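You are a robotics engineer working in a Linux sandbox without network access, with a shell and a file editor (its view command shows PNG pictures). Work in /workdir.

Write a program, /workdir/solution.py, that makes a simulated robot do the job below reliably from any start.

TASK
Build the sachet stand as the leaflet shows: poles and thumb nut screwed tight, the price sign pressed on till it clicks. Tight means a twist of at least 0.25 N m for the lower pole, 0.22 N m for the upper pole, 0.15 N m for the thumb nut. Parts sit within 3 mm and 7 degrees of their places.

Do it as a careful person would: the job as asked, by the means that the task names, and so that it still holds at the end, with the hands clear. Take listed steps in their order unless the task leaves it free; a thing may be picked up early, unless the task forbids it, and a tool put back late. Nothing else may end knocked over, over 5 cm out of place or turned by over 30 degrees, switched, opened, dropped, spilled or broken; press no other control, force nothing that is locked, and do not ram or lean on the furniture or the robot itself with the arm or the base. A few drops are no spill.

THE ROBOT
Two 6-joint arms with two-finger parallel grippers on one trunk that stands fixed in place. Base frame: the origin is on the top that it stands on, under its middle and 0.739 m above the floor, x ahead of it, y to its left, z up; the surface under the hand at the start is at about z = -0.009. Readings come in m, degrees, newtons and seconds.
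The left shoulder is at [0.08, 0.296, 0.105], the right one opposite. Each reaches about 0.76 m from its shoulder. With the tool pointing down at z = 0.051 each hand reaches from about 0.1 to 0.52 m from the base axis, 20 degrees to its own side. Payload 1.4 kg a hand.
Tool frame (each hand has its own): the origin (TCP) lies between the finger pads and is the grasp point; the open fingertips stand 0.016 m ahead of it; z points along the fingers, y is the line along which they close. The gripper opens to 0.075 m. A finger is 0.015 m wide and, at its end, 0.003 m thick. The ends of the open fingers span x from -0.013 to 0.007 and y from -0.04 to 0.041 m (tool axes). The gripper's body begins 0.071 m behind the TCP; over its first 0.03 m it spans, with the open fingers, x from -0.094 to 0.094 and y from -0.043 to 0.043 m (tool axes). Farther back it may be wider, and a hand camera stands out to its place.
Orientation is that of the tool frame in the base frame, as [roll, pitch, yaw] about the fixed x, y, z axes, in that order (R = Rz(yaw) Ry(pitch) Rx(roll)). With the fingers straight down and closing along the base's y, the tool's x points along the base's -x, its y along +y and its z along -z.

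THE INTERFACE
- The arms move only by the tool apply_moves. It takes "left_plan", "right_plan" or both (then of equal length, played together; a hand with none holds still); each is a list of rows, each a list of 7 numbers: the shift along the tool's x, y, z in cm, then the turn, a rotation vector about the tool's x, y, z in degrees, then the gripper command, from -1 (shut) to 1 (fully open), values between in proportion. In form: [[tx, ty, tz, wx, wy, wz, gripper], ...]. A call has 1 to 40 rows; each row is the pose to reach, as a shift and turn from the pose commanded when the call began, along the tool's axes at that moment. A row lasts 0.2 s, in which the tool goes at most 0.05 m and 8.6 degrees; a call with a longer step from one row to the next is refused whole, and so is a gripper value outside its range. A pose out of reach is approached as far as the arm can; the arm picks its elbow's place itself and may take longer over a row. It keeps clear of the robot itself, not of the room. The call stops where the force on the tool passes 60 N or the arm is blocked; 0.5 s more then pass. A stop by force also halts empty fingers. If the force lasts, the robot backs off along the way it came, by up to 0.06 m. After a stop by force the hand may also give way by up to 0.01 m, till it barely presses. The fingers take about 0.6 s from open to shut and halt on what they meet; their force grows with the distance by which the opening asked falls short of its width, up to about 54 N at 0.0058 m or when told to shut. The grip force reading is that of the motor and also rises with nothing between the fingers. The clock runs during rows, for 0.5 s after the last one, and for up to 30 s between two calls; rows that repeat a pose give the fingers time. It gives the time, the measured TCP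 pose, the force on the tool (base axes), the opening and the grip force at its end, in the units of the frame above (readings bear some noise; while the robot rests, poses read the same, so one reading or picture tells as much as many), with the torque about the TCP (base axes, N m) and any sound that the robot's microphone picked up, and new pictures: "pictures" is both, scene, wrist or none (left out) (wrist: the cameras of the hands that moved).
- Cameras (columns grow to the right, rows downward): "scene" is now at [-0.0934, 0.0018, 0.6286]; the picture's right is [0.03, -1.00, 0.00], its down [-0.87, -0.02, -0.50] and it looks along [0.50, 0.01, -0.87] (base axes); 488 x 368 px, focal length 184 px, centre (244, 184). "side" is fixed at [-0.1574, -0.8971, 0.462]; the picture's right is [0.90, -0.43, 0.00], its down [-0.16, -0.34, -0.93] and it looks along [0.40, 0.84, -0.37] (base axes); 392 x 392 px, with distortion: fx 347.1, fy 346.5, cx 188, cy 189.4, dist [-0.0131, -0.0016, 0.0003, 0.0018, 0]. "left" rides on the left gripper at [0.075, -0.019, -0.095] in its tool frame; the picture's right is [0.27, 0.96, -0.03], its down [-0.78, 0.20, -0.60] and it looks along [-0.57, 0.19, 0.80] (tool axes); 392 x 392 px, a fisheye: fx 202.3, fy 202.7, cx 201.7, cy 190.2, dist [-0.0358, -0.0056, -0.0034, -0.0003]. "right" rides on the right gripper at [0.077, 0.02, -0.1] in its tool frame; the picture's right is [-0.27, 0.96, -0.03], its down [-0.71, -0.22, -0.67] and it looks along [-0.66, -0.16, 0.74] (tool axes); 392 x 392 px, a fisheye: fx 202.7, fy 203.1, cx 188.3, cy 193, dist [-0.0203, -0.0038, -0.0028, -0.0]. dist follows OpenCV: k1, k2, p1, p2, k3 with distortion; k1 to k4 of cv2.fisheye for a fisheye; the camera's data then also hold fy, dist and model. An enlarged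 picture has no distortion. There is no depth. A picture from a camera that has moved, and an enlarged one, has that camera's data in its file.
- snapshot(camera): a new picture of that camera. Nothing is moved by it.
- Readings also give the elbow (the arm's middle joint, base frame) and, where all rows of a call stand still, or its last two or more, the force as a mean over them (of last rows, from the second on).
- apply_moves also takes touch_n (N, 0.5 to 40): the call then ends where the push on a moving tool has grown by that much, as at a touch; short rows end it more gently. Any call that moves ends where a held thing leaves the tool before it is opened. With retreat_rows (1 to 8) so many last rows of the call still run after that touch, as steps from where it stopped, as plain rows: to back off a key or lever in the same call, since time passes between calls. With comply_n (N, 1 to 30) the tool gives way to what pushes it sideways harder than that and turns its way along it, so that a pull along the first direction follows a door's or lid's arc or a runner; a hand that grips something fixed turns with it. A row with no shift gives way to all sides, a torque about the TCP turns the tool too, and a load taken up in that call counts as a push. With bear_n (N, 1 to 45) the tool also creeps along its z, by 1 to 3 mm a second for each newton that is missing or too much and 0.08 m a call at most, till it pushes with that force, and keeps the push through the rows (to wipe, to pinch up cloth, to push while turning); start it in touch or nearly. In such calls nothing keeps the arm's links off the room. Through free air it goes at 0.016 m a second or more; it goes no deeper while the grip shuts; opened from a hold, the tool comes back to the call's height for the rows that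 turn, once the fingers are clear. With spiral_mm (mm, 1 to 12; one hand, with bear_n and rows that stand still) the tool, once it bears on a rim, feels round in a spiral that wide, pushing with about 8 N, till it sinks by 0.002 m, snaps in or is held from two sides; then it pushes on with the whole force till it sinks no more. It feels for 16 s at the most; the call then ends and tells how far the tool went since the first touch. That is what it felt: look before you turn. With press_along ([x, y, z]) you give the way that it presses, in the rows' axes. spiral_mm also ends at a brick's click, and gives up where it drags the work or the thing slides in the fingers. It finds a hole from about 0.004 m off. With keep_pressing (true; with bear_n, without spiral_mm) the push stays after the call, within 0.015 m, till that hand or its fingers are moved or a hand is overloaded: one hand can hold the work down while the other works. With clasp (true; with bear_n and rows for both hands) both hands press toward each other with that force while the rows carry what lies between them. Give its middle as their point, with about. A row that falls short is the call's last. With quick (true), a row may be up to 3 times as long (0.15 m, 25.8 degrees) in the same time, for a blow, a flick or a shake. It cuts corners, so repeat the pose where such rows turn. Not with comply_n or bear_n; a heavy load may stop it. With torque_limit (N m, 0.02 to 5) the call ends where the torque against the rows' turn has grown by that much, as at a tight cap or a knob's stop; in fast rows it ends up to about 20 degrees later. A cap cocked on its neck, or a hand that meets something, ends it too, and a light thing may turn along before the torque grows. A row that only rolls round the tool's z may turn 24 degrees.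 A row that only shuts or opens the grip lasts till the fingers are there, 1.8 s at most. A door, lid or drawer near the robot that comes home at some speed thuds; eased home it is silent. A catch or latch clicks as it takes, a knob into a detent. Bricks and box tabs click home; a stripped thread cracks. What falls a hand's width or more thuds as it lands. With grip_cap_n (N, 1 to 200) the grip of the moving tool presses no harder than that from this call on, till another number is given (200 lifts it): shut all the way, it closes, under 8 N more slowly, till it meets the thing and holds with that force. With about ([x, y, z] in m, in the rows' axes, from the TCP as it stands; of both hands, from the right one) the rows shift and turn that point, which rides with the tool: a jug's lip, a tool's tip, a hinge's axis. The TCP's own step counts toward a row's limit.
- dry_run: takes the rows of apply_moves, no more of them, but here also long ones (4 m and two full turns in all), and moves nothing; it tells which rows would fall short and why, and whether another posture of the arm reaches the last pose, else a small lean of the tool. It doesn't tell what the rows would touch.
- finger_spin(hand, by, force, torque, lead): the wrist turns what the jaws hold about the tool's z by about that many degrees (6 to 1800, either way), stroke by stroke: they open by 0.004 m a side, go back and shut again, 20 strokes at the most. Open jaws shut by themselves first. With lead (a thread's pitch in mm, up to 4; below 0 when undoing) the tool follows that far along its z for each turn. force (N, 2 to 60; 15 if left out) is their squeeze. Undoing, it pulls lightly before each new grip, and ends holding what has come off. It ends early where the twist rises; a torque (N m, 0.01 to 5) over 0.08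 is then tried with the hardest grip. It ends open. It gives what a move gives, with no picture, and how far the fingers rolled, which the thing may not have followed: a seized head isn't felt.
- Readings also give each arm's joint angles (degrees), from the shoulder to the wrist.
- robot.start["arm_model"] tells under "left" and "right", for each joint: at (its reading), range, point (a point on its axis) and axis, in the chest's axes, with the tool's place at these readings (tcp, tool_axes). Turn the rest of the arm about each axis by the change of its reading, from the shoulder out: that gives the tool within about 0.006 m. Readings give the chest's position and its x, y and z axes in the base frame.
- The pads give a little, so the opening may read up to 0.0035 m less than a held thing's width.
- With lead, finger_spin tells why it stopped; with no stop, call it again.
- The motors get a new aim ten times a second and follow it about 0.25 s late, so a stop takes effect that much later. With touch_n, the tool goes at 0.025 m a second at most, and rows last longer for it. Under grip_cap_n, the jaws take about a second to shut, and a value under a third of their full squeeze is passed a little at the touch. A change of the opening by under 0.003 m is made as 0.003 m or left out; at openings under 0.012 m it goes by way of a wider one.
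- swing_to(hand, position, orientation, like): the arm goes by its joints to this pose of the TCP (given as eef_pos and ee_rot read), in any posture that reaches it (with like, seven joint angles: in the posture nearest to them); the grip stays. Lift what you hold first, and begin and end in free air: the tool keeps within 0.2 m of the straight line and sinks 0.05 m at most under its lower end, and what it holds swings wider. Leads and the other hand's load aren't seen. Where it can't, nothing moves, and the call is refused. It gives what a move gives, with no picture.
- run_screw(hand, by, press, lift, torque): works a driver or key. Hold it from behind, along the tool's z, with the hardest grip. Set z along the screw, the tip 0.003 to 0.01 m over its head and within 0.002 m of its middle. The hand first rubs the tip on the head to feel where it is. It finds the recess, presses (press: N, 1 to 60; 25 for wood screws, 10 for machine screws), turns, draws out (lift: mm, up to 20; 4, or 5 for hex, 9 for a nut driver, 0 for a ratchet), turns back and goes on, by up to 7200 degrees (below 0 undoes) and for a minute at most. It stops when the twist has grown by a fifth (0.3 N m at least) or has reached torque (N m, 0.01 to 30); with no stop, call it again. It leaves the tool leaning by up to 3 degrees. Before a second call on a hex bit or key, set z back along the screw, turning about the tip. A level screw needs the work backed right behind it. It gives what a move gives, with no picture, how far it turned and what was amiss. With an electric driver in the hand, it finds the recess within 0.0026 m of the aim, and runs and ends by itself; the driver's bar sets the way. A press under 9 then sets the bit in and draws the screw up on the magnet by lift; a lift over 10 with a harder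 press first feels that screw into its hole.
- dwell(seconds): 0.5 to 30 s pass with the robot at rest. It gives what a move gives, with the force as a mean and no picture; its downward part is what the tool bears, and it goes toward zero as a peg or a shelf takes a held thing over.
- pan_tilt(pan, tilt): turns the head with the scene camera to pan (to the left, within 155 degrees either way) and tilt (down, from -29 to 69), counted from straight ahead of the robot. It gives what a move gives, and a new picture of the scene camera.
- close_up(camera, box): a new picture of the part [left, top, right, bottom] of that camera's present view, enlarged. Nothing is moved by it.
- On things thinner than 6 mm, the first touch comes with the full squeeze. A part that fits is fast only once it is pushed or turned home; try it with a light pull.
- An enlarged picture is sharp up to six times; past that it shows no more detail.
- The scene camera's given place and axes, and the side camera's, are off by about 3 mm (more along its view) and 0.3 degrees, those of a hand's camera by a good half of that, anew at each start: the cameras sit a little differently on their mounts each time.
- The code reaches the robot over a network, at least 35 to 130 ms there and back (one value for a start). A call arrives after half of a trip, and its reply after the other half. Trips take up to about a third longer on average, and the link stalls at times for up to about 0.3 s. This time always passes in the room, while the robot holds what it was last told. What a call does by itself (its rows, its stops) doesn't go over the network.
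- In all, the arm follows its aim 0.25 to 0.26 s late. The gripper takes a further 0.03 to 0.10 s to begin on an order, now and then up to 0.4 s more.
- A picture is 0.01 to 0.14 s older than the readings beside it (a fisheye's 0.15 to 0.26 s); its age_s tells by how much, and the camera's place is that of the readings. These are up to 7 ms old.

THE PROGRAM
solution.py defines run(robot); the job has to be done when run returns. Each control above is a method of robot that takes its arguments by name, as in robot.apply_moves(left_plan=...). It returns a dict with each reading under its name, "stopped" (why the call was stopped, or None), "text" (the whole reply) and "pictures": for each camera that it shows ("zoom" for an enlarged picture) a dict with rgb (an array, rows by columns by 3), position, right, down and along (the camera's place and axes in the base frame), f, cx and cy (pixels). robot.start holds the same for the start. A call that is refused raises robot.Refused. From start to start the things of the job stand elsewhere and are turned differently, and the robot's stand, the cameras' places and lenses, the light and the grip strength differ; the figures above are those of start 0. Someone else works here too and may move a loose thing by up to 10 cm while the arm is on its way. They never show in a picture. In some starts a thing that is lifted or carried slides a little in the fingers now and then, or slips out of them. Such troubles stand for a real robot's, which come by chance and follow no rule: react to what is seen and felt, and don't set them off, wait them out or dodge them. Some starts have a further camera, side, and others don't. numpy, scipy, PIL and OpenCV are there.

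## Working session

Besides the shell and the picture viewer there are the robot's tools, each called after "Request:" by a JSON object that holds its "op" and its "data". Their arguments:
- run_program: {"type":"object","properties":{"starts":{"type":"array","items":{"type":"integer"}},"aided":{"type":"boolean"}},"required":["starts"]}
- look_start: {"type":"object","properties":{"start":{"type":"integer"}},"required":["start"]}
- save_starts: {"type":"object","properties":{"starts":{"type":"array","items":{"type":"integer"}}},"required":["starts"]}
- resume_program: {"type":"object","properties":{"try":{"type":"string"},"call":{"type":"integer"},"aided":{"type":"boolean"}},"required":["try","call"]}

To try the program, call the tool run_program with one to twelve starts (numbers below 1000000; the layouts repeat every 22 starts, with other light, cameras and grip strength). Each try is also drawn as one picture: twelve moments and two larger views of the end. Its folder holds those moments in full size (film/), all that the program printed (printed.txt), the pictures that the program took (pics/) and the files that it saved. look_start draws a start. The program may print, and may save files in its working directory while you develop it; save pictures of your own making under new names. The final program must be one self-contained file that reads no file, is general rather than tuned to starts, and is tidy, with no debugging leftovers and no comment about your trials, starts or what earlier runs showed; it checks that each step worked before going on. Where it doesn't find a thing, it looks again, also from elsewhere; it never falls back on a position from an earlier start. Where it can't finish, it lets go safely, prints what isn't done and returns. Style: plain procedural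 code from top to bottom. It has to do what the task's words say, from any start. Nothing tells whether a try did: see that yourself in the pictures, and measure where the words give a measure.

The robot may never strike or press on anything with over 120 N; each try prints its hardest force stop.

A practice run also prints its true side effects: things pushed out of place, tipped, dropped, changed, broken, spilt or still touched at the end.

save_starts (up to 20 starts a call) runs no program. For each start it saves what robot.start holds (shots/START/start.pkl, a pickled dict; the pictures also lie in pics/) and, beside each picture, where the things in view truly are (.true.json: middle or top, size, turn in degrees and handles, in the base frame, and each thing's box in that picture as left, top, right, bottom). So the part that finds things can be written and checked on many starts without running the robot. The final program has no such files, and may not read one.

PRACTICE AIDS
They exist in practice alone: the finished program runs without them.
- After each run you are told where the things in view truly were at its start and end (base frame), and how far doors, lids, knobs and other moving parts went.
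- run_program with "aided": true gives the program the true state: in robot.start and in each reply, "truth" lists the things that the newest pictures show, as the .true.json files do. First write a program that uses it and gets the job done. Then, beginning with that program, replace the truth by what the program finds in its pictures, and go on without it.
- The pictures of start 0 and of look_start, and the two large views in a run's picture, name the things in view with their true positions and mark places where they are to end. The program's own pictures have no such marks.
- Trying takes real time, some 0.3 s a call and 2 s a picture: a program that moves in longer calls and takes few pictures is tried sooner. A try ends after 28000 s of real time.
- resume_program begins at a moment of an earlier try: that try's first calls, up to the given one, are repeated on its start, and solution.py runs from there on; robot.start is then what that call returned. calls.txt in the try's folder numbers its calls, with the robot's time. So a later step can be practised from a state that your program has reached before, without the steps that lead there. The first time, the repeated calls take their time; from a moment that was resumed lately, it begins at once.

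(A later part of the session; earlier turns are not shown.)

```bash
cd /workdir && cat dev/kin0.py && tail -n 70 solution.py && cat mont.py && ls runs/007_start0 runs/007_start0/pics | head -80
```

```text
import numpy as np, pickle, time
from scipy.spatial.transform import Rotation as Rot
J=[0,1,3,4,5,6]
def rv(v): return Rot.from_rotvec(np.asarray(v,float)).as_matrix()
def fk(model, chest, q):
    R=np.eye(3); t=np.array(chest,float); P=[];A=[]
    for k,j in enumerate(J):
        a=np.array(model['axis'][j]); a=a/np.linalg.norm(a); p=np.array(model['point'][j])
        P.append(R@p+t);A.append(R@a)
        Rj=rv(a*np.radians(q[k]-model['at'][j]))
        t=t+R@(p-Rj@p); R=R@Rj
    T=np.array(model['tool_axes']).T
    u,_,vt=np.linalg.svd(T);T=u@vt
    return R@np.array(model['tcp'])+t, R@T, np.array(P), np.array(A)
def ik(model, chest, p, R, q0):
    q=np.array(q0,float); lo=np.array([model['range'][j][0] for j in J]); hi=np.array([model['range'][j][1] for j in J])
    for it in range(60):
        pp,RR,P,A=fk(model,chest,q)
        e=np.r_[p-pp,0.2*Rot.from_matrix(R@RR.T).as_rotvec()]
        if np.linalg.norm(e)<1e-5: break
        Jm=np.vstack([np.cross(A,pp-P).T,0.2*A.T])
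        d=np.linalg.solve(Jm.T@Jm+1e-5*np.eye(6),Jm.T@e)
        d*=min(1,0.4/np.abs(d).max())
        q+=np.degrees(d)
    return q, np.linalg.norm(e), min((q-lo).min(),(hi-q).min())
DOWN=np.diag([-1.,1,-1])
def Rz(d): return rv([0,0,np.radians(d)])
def Ry(d): return rv([0,np.radians(d),0])
def Rx(d): return rv([np.radians(d),0,0])
def toolR(yaw,tilt=0,roll=0): return Rz(yaw)@Ry(-tilt)@DOWN@Rz(roll)
def rpy(R): return Rot.from_matrix(R).as_euler('xyz',degrees=True).tolist()
def fromrpy(e): return Rot.from_euler('xyz',e,degrees=True).as_matrix()
    return S.r
def swing(h,p,R):
    S.r=S.robot.swing_to(hand=h,position=[float(v) for v in p],orientation=rpy(R)); S.aim[h]=(np.array(p,float),R)
def jmove(h,q,hold=2,**kw):
    q0=IK(h,*S.aim[h])[0]; n=1
    while True:
        P=[FK(h,q0+(q-q0)*k/n)[:2] for k in range(n+1)]
        if all(np.linalg.norm(a[0]-b[0])<0.035 and Rot.from_matrix(a[1].T@b[1]).magnitude()<np.radians(7) for a,b in zip(P,P[1:])): break
        n+=1
    return send(h,P[1:]+[P[-1]]*hold,**kw)
def line(h,p,R=None,step=0.02,hold=1,**kw):
    p0,R0=S.aim[h]; R=R0 if R is None else R; w=Rot.from_matrix(R@R0.T).as_rotvec(); p=np.array(p,float)
    n=int(max(np.linalg.norm(p-p0)/step,np.linalg.norm(w)/np.radians(6)))+1
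    return send(h,[(p0+(p-p0)*k/n,rv(w*k/n)@R0) for k in range(1,n+1)]+[(p,R)]*hold,**kw)
def camR(p):
    T=np.array([p['right'],p['down'],p['along']]).T
    u,_,vt=np.linalg.svd(T); return u@vt
def proj(p,Xc):
    if p.get('model')=='fisheye':
        r=np.hypot(Xc[:,0],Xc[:,1]); th=np.arctan2(r,Xc[:,2]); k=p['dist']
        td=th*(1+k[0]*th**2+k[1]*th**4+k[2]*th**6+k[3]*th**8)
        return np.c_[p['cx']+p['f']*td*Xc[:,0]/r,p['cy']+p['fy']*td*Xc[:,1]/r]
    return np.c_[p['cx']+p['f']*Xc[:,0]/Xc[:,2],p['cy']+p.get('fy',p['f'])*Xc[:,1]/Xc[:,2]]
def setup(robot):
    S.robot=robot; S.r=s=robot.start; S.mount={}; S.lens=s['pictures']
    for h in SIDE:
        S.aim[h]=p,R=pr(h); c=s['pictures'][h]; S.mount[h]=(R.T@(c['position']-p),R.T@camR(c))
def zoom(cam,X,size):
    c=S.lens[cam]
    if cam in SIDE:
        p,R=pr(cam); p,R=p+R@S.mount[cam][0],R@S.mount[cam][1]
    else: p,R=c['position'],camR(c)
    u=proj(c,(np.array([X])-p)@R)[0]; w=size/np.linalg.norm(X-p)*c['f']/2; H,W=c['rgb'].shape[:2]
    r=S.robot.close_up(camera=cam,box=[int(max(0,u[0]-w)),int(max(0,u[1]-w)),int(min(W,u[0]+w)),int(min(H,u[1]+w))])
    return r
def run(robot):
    setup(robot); s=robot.start; log=[]; tiles=[]
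    T=s['truth']
    for h in SIDE:
        p,R=S.aim[h]; line(h,p+[0,0,0.08],toolR(0,18))
        jmove(h,np.array([15 if h=='left' else 0,0,60,80,90,0])); swing(h,*S.aim[h])
    r=robot.pan_tilt(pan=5,tilt=60); c=S.lens['scene']=r['pictures']['scene']
    X=np.array([[x,y,0] for x,y in [(-0.05,0.3),(0.05,0.55),(0.3,0.66),(0.62,0.6),(0.7,0),(0.62,-0.5),(0.1,-0.45),(-0.05,-0.25)]])
    u=proj(c,(X-c['position'])@camR(c)); lo=np.maximum(u.min(0),0).astype(int); hi=np.minimum(u.max(0),[488,368]).astype(int)
    t0=time.time()
    for y in np.linspace(lo[1],hi[1]-92,int(np.ceil((hi[1]-lo[1])/90))).astype(int):
        for x in np.linspace(lo[0],hi[0]-122,int(np.ceil((hi[0]-lo[0])/120))).astype(int):
            tiles.append(robot.close_up(camera='scene',box=[int(x),int(y),int(x+122),int(y+92)])['pictures']['zoom'])
    t1=time.time()-t0
    park=S.r
    rng=np.random.default_rng(0)
    C=np.array([t['centre'] for t in T if t['name'] in ('hook arm','collar','price sign','hub cover','slotted hub','thumb nut','stand foot')])
    for h in SIDE:
        n=0; home=IK(h,*S.aim[h])[0]; need=5
        for it in range(3000):
            if n==6: break
            if it%300==299: need-=1
            p=np.array([rng.uniform(0.18,0.38),rng.uniform(-0.25,0.1)*-SIDE[h],rng.uniform(0.18,0.24)])
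            az=np.degrees(np.arctan2(p[1]-0.3*SIDE[h],p[0]-0.06))
            R=toolR(az+rng.uniform(-70,70),rng.uniform(0,35),rng.uniform(-130,130))
            u=proj(S.lens[h],(C-p-R@S.mount[h][0])@R@S.mount[h][1])
            if ((abs(u[:,0]-196)<130)&(u[:,1]<160)&(u[:,1]>30)).sum()<need: continue
            q,e,mg=IK(h,p,R)
            if e>1e-4 or mg<3 or q[1]<-3 or (h=='left' and q[0]<15): continue
            n+=1; q0=qr(h)
            r=jmove(h,q,hold=3,pictures='wrist')
            log.append((h,q0,r,[robot.close_up(camera=h,box=b)['pictures']['zoom'] for b in ([56,25,201,170],[191,25,336,170])]))
        jmove(h,home)
    pickle.dump((s,park,c,tiles,log),open('log.pkl','wb'))
    print(len(tiles),round(t1,1),round(time.time()-t0))
import sys
from PIL import Image, ImageDraw
def mont(out, files, cols, scale=1.0):
    ims=[Image.open(f).convert('RGB') for f in files]
    w=max(i.width for i in ims);h=max(i.height for i in ims)
    rows=(len(ims)+cols-1)//cols
    M=Image.new('RGB',(w*cols,h*rows))
    for k,i in enumerate(ims):
        d=ImageDraw.Draw(i); d.text((2,2),'/'.join(files[k].split('/')[-3:]),fill=(255,255,0))
        M.paste(i,((k%cols)*w,(k//cols)*h))
    if scale!=1: M=M.resize((int(M.width*scale),int(M.height*scale)),Image.LANCZOS)
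    M.save(out)
if __name__=='__main__':
    mont(sys.argv[1], sys.argv[4:], int(sys.argv[2]), float(sys.argv[3]))
runs/007_start0:
calls.txt
film
film.png
log.pkl
pics
printed.txt
solution.py

runs/007_start0/pics:
000_left.json
000_left.png
000_right.json
000_right.png
000_scene.json
000_scene.png
000_side.json
000_side.png
008_scene.json
008_scene.png
009_zoom.json
009_zoom.png
010_zoom.json
010_zoom.png
011_zoom.json
011_zoom.png
012_zoom.json
012_zoom.png
013_zoom.json
013_zoom.png
014_zoom.json
014_zoom.png
015_left.json
015_left.png
016_zoom.json
016_zoom.png
017_zoom.json
017_zoom.png
018_left.json
018_left.png
020_zoom.json
020_zoom.png
021_zoom.json
021_zoom.png
022_left.json
022_left.png
023_zoom.json
023_zoom.png
024_zoom.json
024_zoom.png
025_left.json
025_left.png
027_left.json
027_left.png
028_zoom.json
028_zoom.png
029_zoom.json
029_zoom.png
030_left.json
030_left.png
032_left.json
032_left.png
033_zoom.json
033_zoom.png
034_zoom.json
034_zoom.png
035_left.json
035_left.png
037_zoom.json
037_zoom.png
038_zoom.json
038_zoom.png
040_right.json
040_right.png
042_zoom.json
042_zoom.png
043_zoom.json
043_zoom.png
044_right.json
044_right.png
```

```bash
cd /workdir && python mont.py tmp/a.png 2 1.5 start0/pics/000_scene.png start0/pics/000_side.png start0/pics/000_left.png start0/pics/000_right.png; ls runs/005_start6/pics | grep zoom.png | wc -l; python - <<'E'
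import pickle
s,log=pickle.load(open('runs/005_start6/log.pkl','rb'))
for t in s['truth']: print(t)
print([(c,t['name']) for c,t,r,z in log])
E
```

```text
38
{'name': 'stand foot', 'centre': [0.353, -0.087, 0.013], 'size': [0.149, 0.149, 0.045], 'yaw': 174.0, 'tilt': 0, 'foot_top_z': [-0.009, 0.036]}
{'name': 'collar', 'centre': [0.466, 0.035, -0.001], 'size': [0.045, 0.045, 0.015], 'yaw': -162.0, 'tilt': 0, 'foot_top_z': [-0.009, 0.006]}
{'name': 'slotted hub', 'centre': [0.168, -0.355, 0.003], 'size': [0.062, 0.062, 0.023], 'yaw': 28.0, 'tilt': 0, 'foot_top_z': [-0.009, 0.015]}
{'name': 'hook arm', 'centre': [0.165, 0.036, 0.005], 'size': [0.079, 0.014, 0.028], 'yaw': 169.0, 'tilt': 0, 'foot_top_z': [-0.009, 0.019]}
{'name': 'hook arm', 'centre': [0.204, -0.039, 0.005], 'size': [0.079, 0.014, 0.028], 'yaw': 69.0, 'tilt': 0, 'foot_top_z': [-0.009, 0.019]}
{'name': 'hook arm', 'centre': [0.452, -0.192, 0.005], 'size': [0.079, 0.014, 0.028], 'yaw': -76.0, 'tilt': 0, 'foot_top_z': [-0.009, 0.019]}
{'name': 'hook arm', 'centre': [0.179, 0.149, 0.005], 'size': [0.079, 0.014, 0.028], 'yaw': 54.0, 'tilt': 0, 'foot_top_z': [-0.009, 0.019]}
{'name': 'hook arm', 'centre': [0.324, 0.369, 0.005], 'size': [0.079, 0.014, 0.028], 'yaw': -85.0, 'tilt': 0, 'foot_top_z': [-0.009, 0.019]}
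{'name': 'hook arm', 'centre': [0.361, 0.083, 0.005], 'size': [0.079, 0.014, 0.028], 'yaw': -72.0, 'tilt': 0, 'foot_top_z': [-0.009, 0.019]}
{'name': 'hub cover', 'centre': [0.221, -0.208, -0.005], 'size': [0.062, 0.062, 0.009], 'yaw': 27.0, 'tilt': 0, 'foot_top_z': [-0.009, 0.0]}
{'name': 'lower pole', 'centre': [0.437, 0.177, 0.004], 'size': [0.027, 0.027, 0.09], 'yaw': 137.0, 'tilt': 90, 'foot_top_z': [-0.009, 0.018]}
{'name': 'upper pole', 'centre': [0.368, -0.227, 0.059], 'size': [0.027, 0.027, 0.135], 'yaw': -92.0, 'tilt': 0, 'foot_top_z': [-0.009, 0.126]}
{'name': 'thumb nut', 'centre': [0.283, 0.107, -0.003], 'size': [0.03, 0.03, 0.013], 'yaw': 143.0, 'tilt': 0, 'foot_top_z': [-0.009, 0.004]}
{'name': 'price sign', 'centre': [0.517, 0.229, 0.009], 'size': [0.047, 0.047, 0.035], 'yaw': -167.0, 'tilt': 0, 'foot_top_z': [-0.009, 0.026]}
{'name': 'rosette', 'centre': [0.419, -0.432, -0.001], 'size': [0.035, 0.035, 0.016], 'yaw': -60.0, 'tilt': 0, 'foot_top_z': [-0.009, 0.007]}
{'name': 'rosette', 'centre': [0.254, -0.433, -0.001], 'size': [0.035, 0.035, 0.016], 'yaw': -112.0, 'tilt': 0, 'foot_top_z': [-0.009, 0.007]}Traceback (most recent call last):
  File "<stdin>", line 4, in <module>
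TypeError: 'NoneType' object is not subscriptable
```

View /workdir/tmp/a.png

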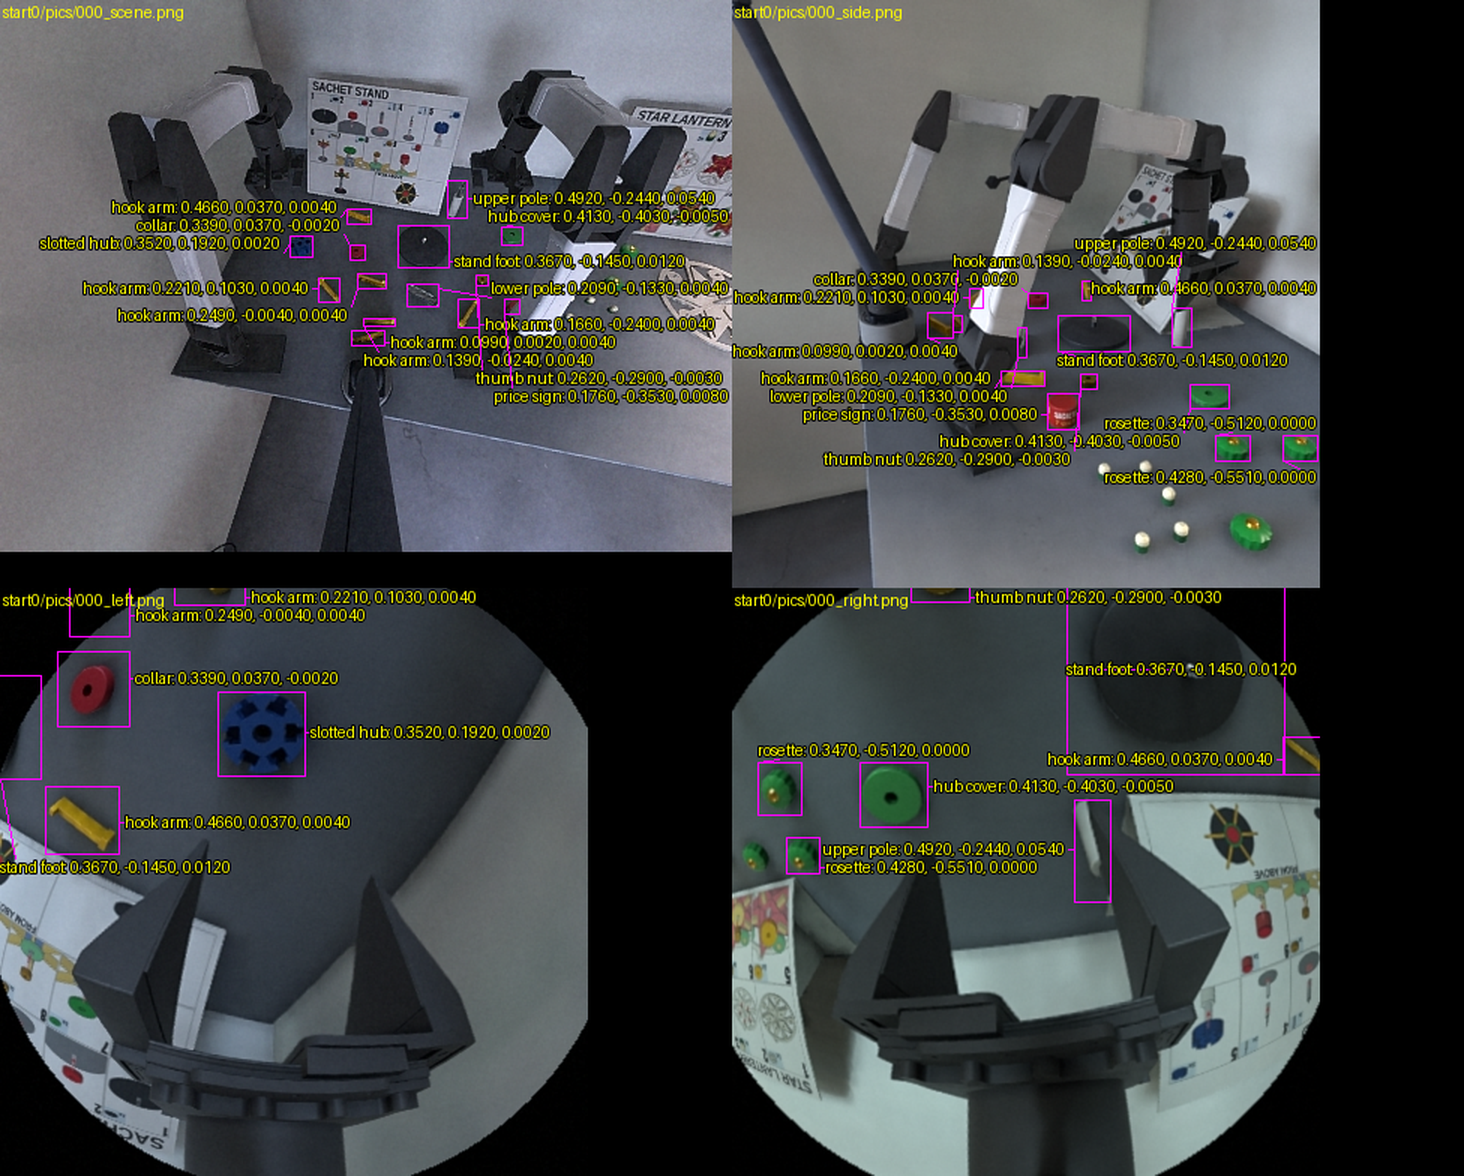

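```bash
cd /workdir && python mont.py tmp/a.png 8 0.6 runs/005_start6/pics/*zoom.png; python - <<'E'
import pickle
s,log=pickle.load(open('runs/005_start6/log.pkl','rb'))
print([(i,c,t and t['name']) for i,(c,t,r,z) in enumerate(log)])
E
```

```text
[(0, 'right', 'stand foot'), (1, 'right', 'stand foot'), (2, 'scene', 'stand foot'), (3, 'right', 'collar'), (4, 'right', 'collar'), (5, 'scene', 'collar'), (6, 'right', 'slotted hub'), (7, 'right', 'slotted hub'), (8, 'scene', 'slotted hub'), (9, 'right', 'hook arm'), (10, 'right', 'hook arm'), (11, 'scene', 'hook arm'), (12, 'right', 'hook arm'), (13, 'right', 'hook arm'), (14, 'scene', 'hook arm'), (15, 'right', 'hub cover'), (16, 'right', 'hub cover'), (17, 'scene', 'hub cover'), (18, 'left', 'lower pole'), (19, 'left', 'lower pole'), (20, 'scene', 'lower pole'), (21, 'right', 'upper pole'), (22, 'right', 'upper pole'), (23, 'scene', 'upper pole'), (24, 'left', 'thumb nut'), (25, 'left', 'thumb nut'), (26, 'scene', 'thumb nut'), (27, 'left', 'price sign'), (28, 'left', 'price sign'), (29, 'scene', 'price sign'), (30, 'left', None), (31, 'right', None), (32, 'left', None), (33, 'right', None), (34, 'left', None), (35, 'right', None), (36, 'left', None), (37, 'right', None)]
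```

View /workdir/tmp/a.png

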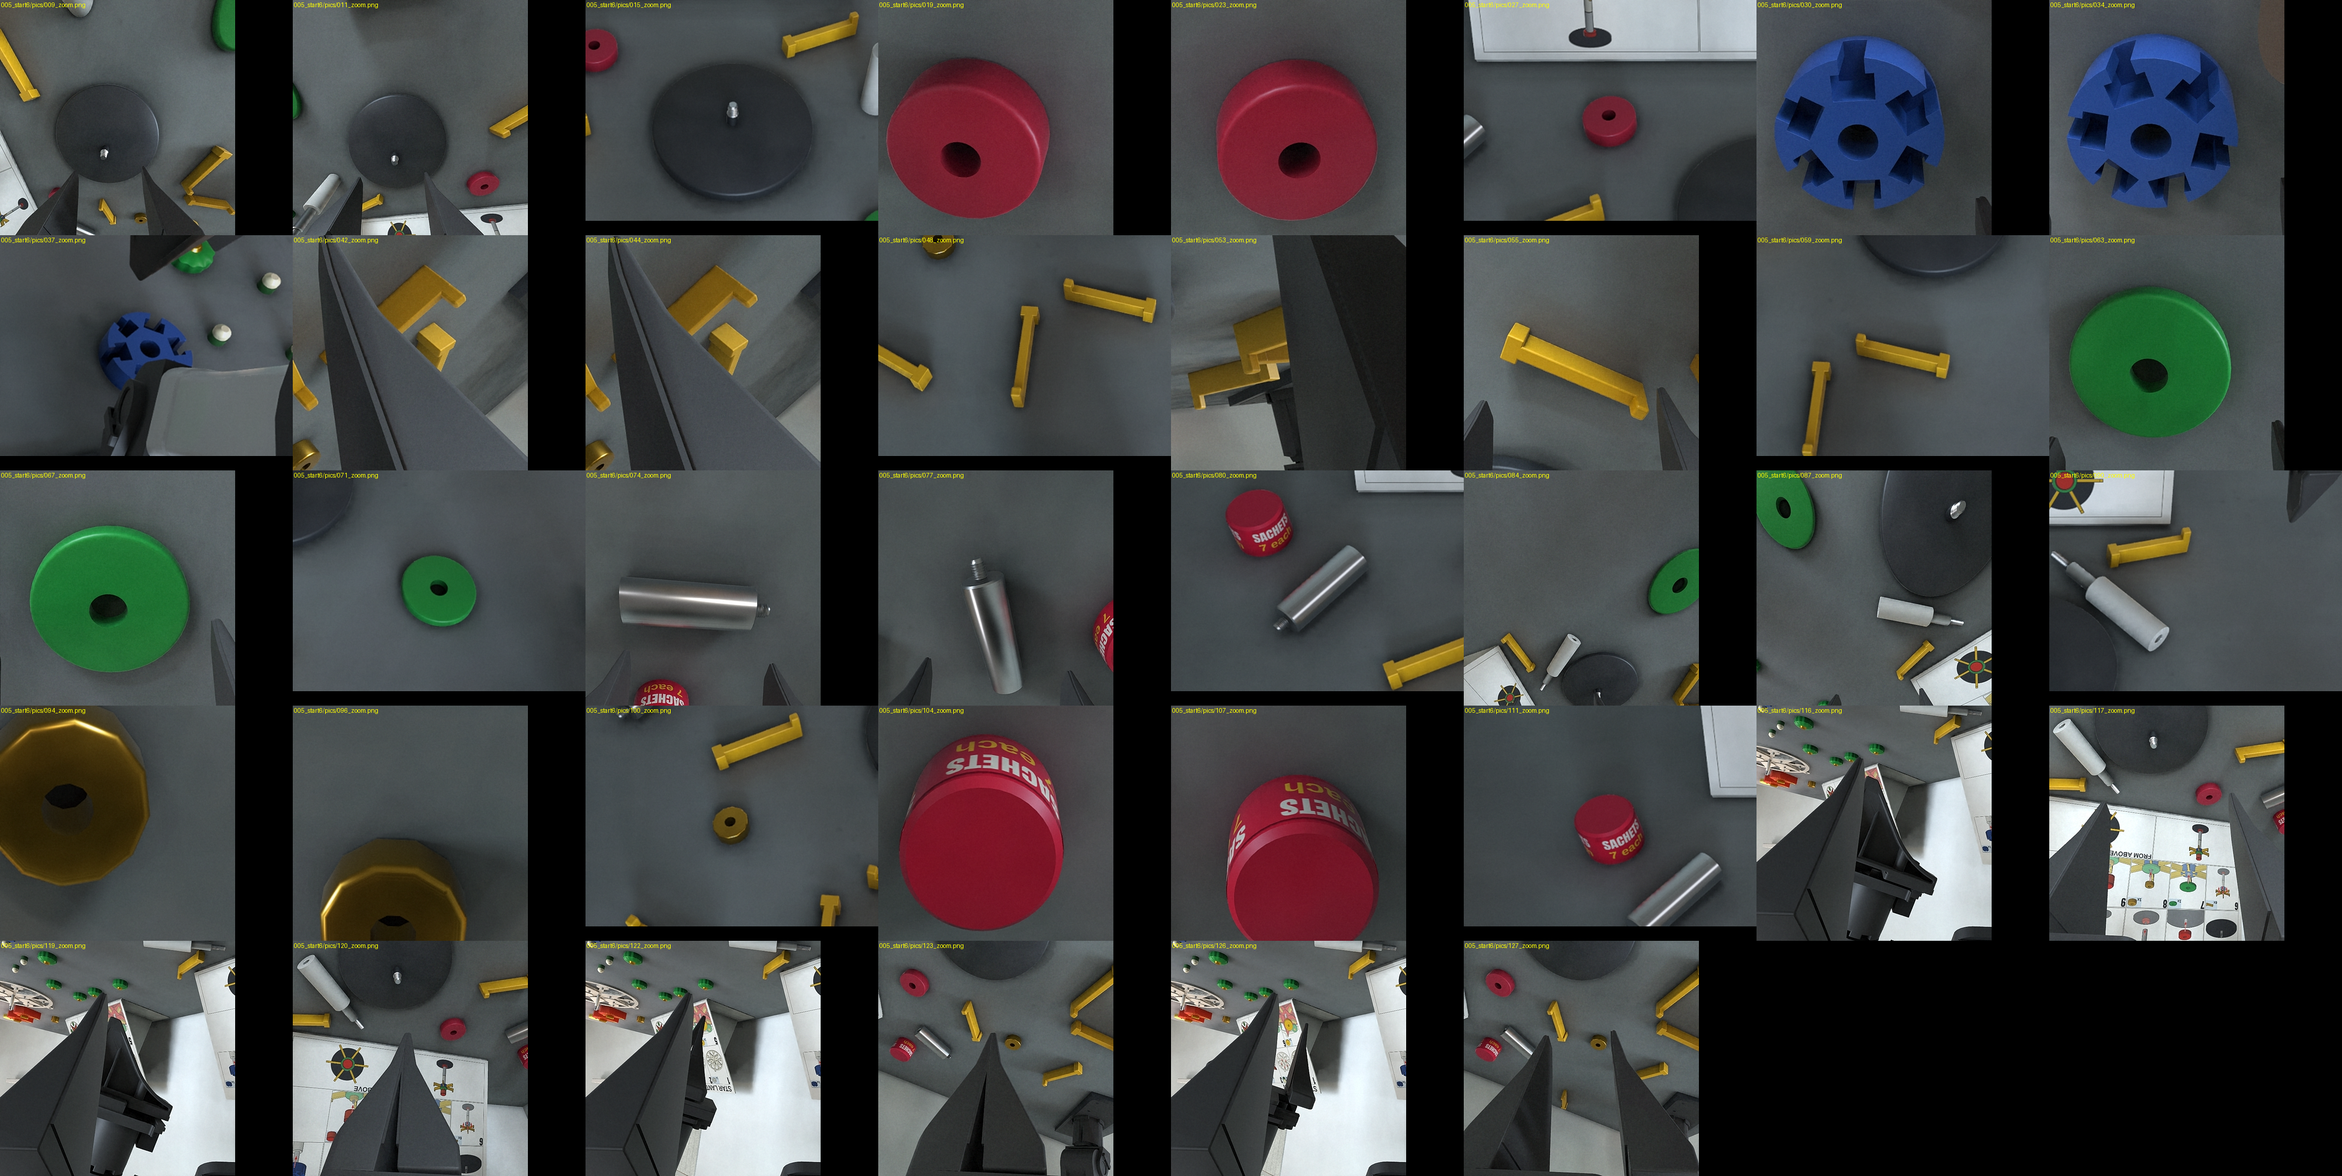

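```bash
cd /workdir && cat > dev/mosaic0.py <<'E'
import pickle,numpy as np,cv2
def mosaic(c,tiles):
    f=tiles[0]['f']
    cx=max(t['cx'] for t in tiles); cy=max(t['cy'] for t in tiles)
    Wd=int(cx-min(t['cx'] for t in tiles))+488; H=int(cy-min(t['cy'] for t in tiles))+368
    M=np.zeros((H,Wd,3),np.uint8)
    for t in tiles:
        k=f/t['f']
        cv2.warpAffine(t['rgb'],np.array([[k,0,cx-k*t['cx']],[0,k,cy-k*t['cy']]]),(Wd,H),M,borderMode=cv2.BORDER_TRANSPARENT)
    return dict(tiles[0],rgb=M,cx=cx,cy=cy)
if __name__=='__main__':
  for k in range(12):
    s,park,c,tiles,log=pickle.load(open(f'runs/007_start{k}/log.pkl','rb'))
    if k==0:
        print({h:s['arm_model'][h]['range'] for h in ('left','right')}); print([(t['f'],t['cx'],t['cy']) for t in tiles]); print({a:b for a,b in log[0][3][0].items() if a!='rgb'}); print({a:b for a,b in log[0][2]['pictures']['left'].items() if a!='rgb'}); print({a:b for a,b in log[0][2].items() if a not in('pictures','truth','text')})
    m=mosaic(c,tiles); cv2.imwrite(f'tmp/m{k:02d}.png',m['rgb'][...,::-1]); print(m['rgb'].shape,end=' ')
E
python dev/mosaic0.py; python mont.py tmp/a.png 3 0.42 tmp/m??.png
```

```text
{'left': [[-148.0, 173.0], [-88.0, 118.0], [0.0, 0.0], [2.0, 175.0], [-88.0, 88.0], [2.0, 178.0], [-118.0, 118.0]], 'right': [[-148.0, 173.0], [-88.0, 118.0], [0.0, 0.0], [2.0, 175.0], [-88.0, 88.0], [2.0, 178.0], [-118.0, 118.0]]}
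[(737.7, 612.0, 292.0), (737.7, 272.0, 292.0), (737.7, -68.0, 292.0), (737.7, 612.0, -24.0), (737.7, 272.0, -24.0), (737.7, -68.0, -24.0)]
{'position': array([ 0.1393, -0.0145,  0.3414]), 'right': array([-0.4499,  0.8116, -0.3726]), 'down': array([0.7826, 0.5593, 0.2733]), 'along': array([ 0.4302, -0.1686, -0.8869]), 'f': 183.1, 'cx': 392.4, 'cy': 392.4, 'age_s': 0.22}
{'position': array([ 0.1393, -0.0145,  0.3414]), 'right': array([-0.4497,  0.8117, -0.3726]), 'down': array([0.7827, 0.5591, 0.2734]), 'along': array([ 0.4303, -0.1687, -0.8868]), 'f': 202.3, 'cx': 201.7, 'cy': 190.2, 'fy': 202.7, 'dist': array([-0.0358, -0.0056, -0.0034, -0.0003]), 'model': 'fisheye', 'age_s': 0.239}
{'stopped': None, 't': 13.8, 'left_eef_pos': [0.1989, -0.0368, 0.2355], 'left_ee_rot': [-151.3, -10.9, -173.0], 'left_contact_force': [0.3, -0.4, 1.0], 'left_mean force': [0.1, 0.03, 0.86], 'left_ft_torque': [0.01, -0.03, 0.01], 'left_grip_width': 0.075, 'left_grip_force': 0.0, 'left_joint angles': [51.3, 6.9, 0.0, 80.1, 72.6, 66.8, 65.3], 'left_elbow': [0.0918, 0.2599, 0.3669], 'right_eef_pos': [0.3848, -0.2974, 0.3278], 'right_ee_rot': [179.1, 40.0, 179.7], 'right_contact_force': [-1.3, 0.0, -2.9], 'right_mean force': [-0.99, 0.12, -2.13], 'right_ft_torque': [0.05, -0.05, -0.02], 'right_grip_width': 0.075, 'right_grip_force': 0.1, 'right_joint angles': [0.1, -0.2, 0.0, 61.2, 79.0, 89.4, 0.3], 'right_elbow': [0.079, -0.3002, 0.369], "left joints allow a turn about the tool's z of": [190.0, -50.0], 'chest position': [-0.0001, -0.0, 0.1051], 'chest axes': [[1.0, 0.0, 0.0], [0.0, 1.0, 0.0], [0.0, 0.0, 1.0]], 'head pan, tilt': [5.0, 60.0]}
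(684, 1168, 3) (852, 1460, 3) (824, 1408, 3) (840, 1436, 3) (708, 1212, 3) (792, 1356, 3) (828, 1420, 3) (848, 1452, 3) (852, 1456, 3) (860, 1472, 3) (896, 1532, 3) (852, 1456, 3) 
```

View /workdir/tmp/a.png

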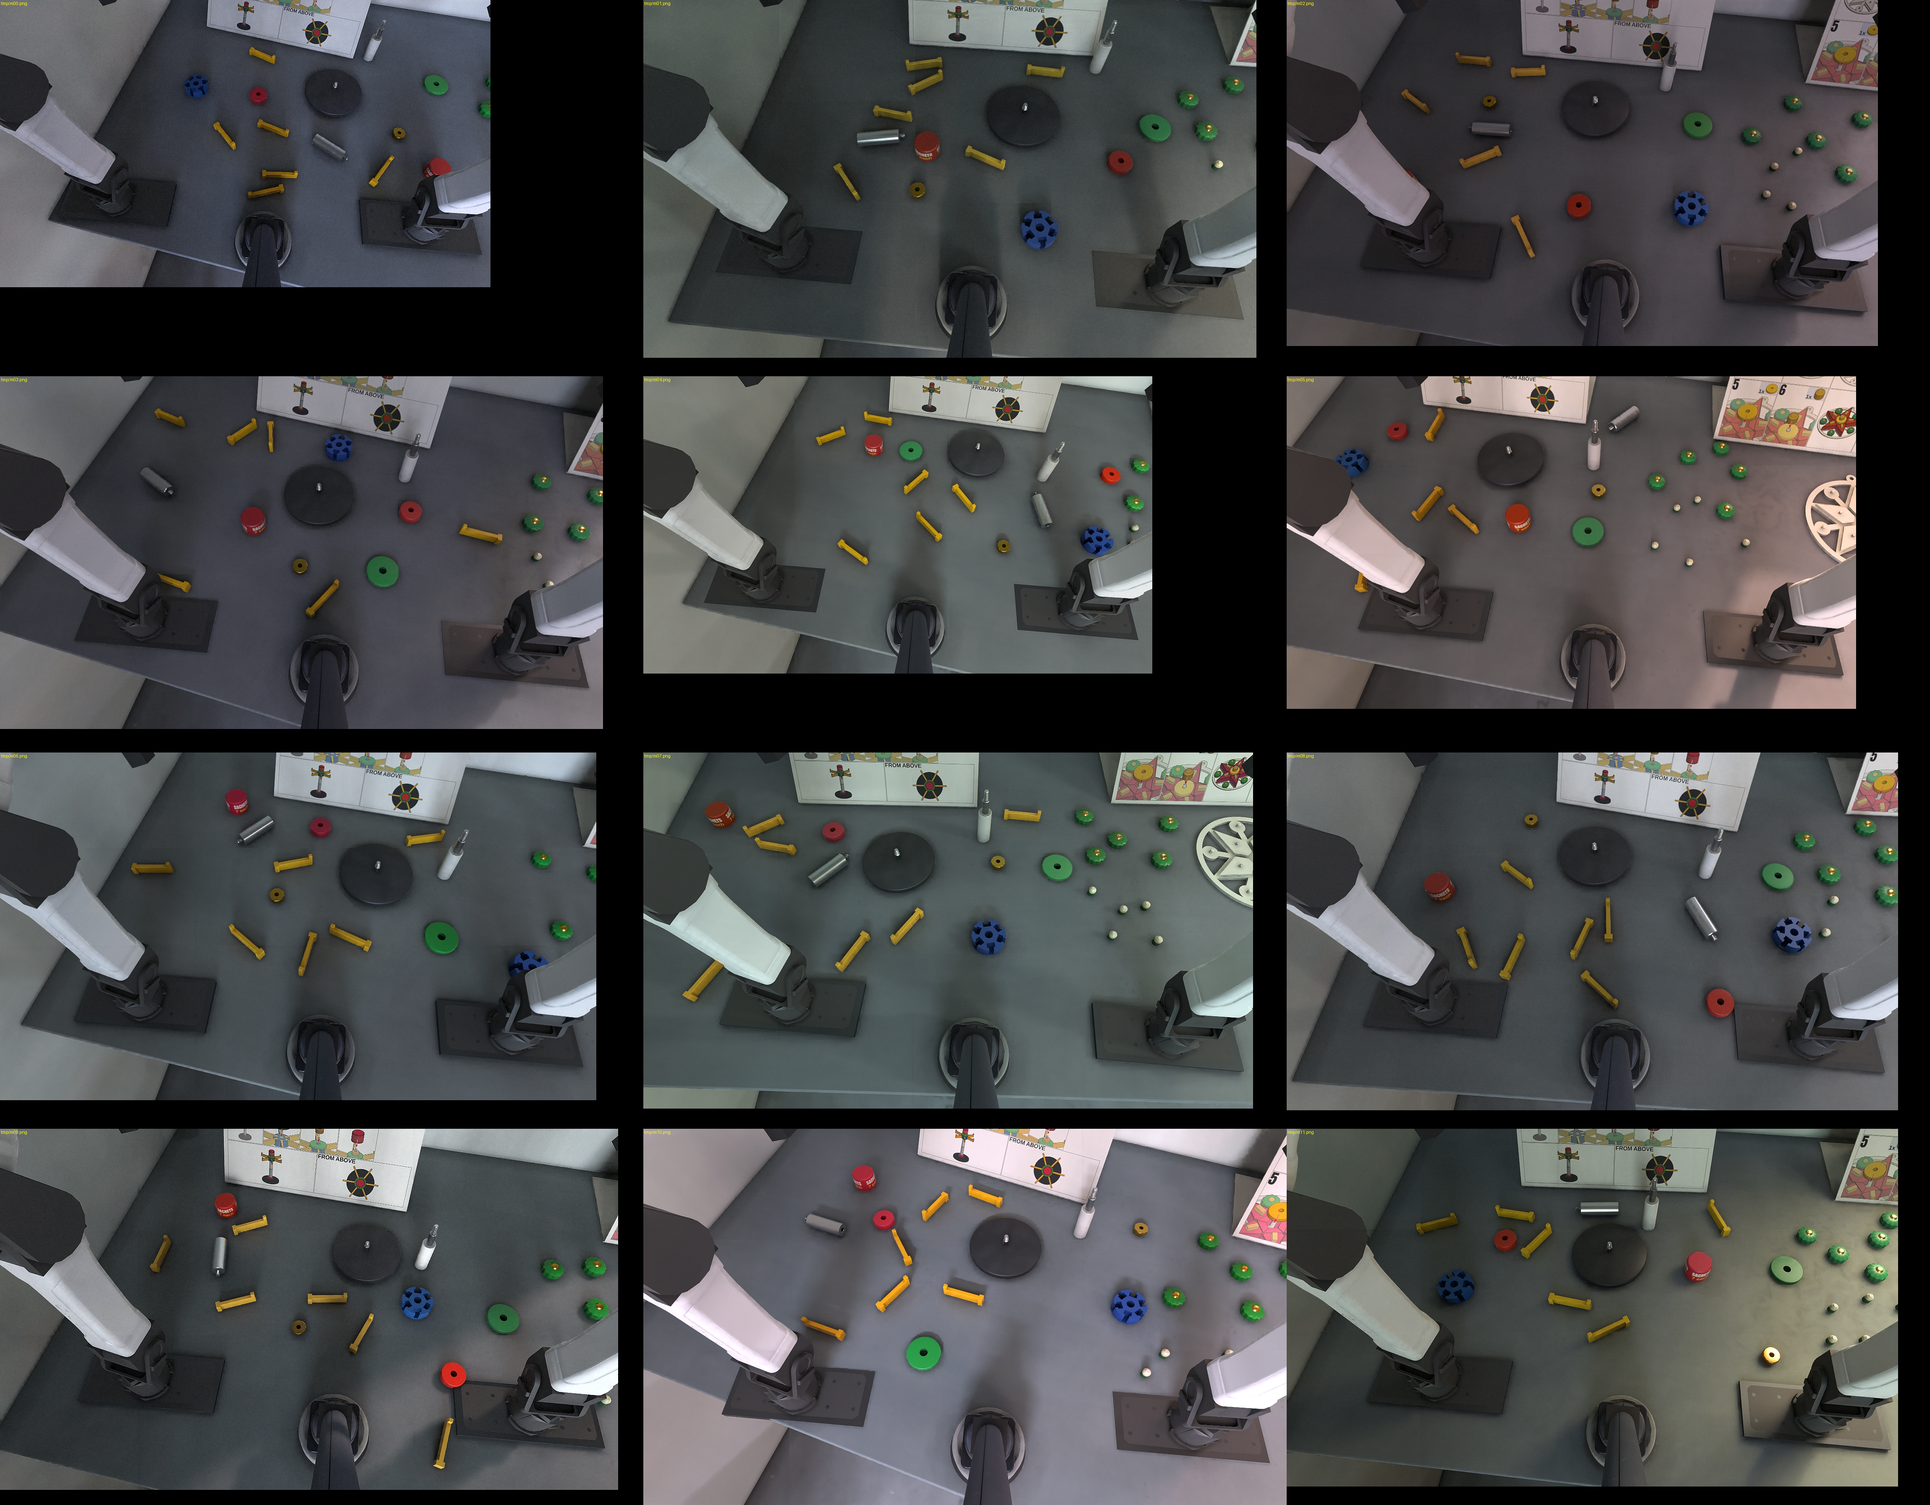

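```bash
cd /workdir && python - <<'E'
from PIL import Image
import glob
fs=['runs/005_start6/pics/030_zoom.png','runs/005_start6/pics/055_zoom.png','runs/005_start6/pics/077_zoom.png','runs/005_start6/pics/015_zoom.png','runs/005_start6/pics/091_zoom.png','runs/005_start6/pics/087_zoom.png']
import os
fs=[f if os.path.exists(f) else f.replace('091','090') for f in fs]
crops=[(20,40,340,360),(20,70,340,390),(110,130,240,260),(185,140,305,260),(0,110,220,330),(140,140,320,320)]
M=Image.new('RGB',(1650,1100))
for k,(f,c) in enumerate(zip(fs,crops)):
    M.paste(Image.open(f).crop(c).resize((550,550),Image.BICUBIC),((k%3)*550,(k//3)*550))
M.save('tmp/a.png')
E
```

```text
(no output)
```

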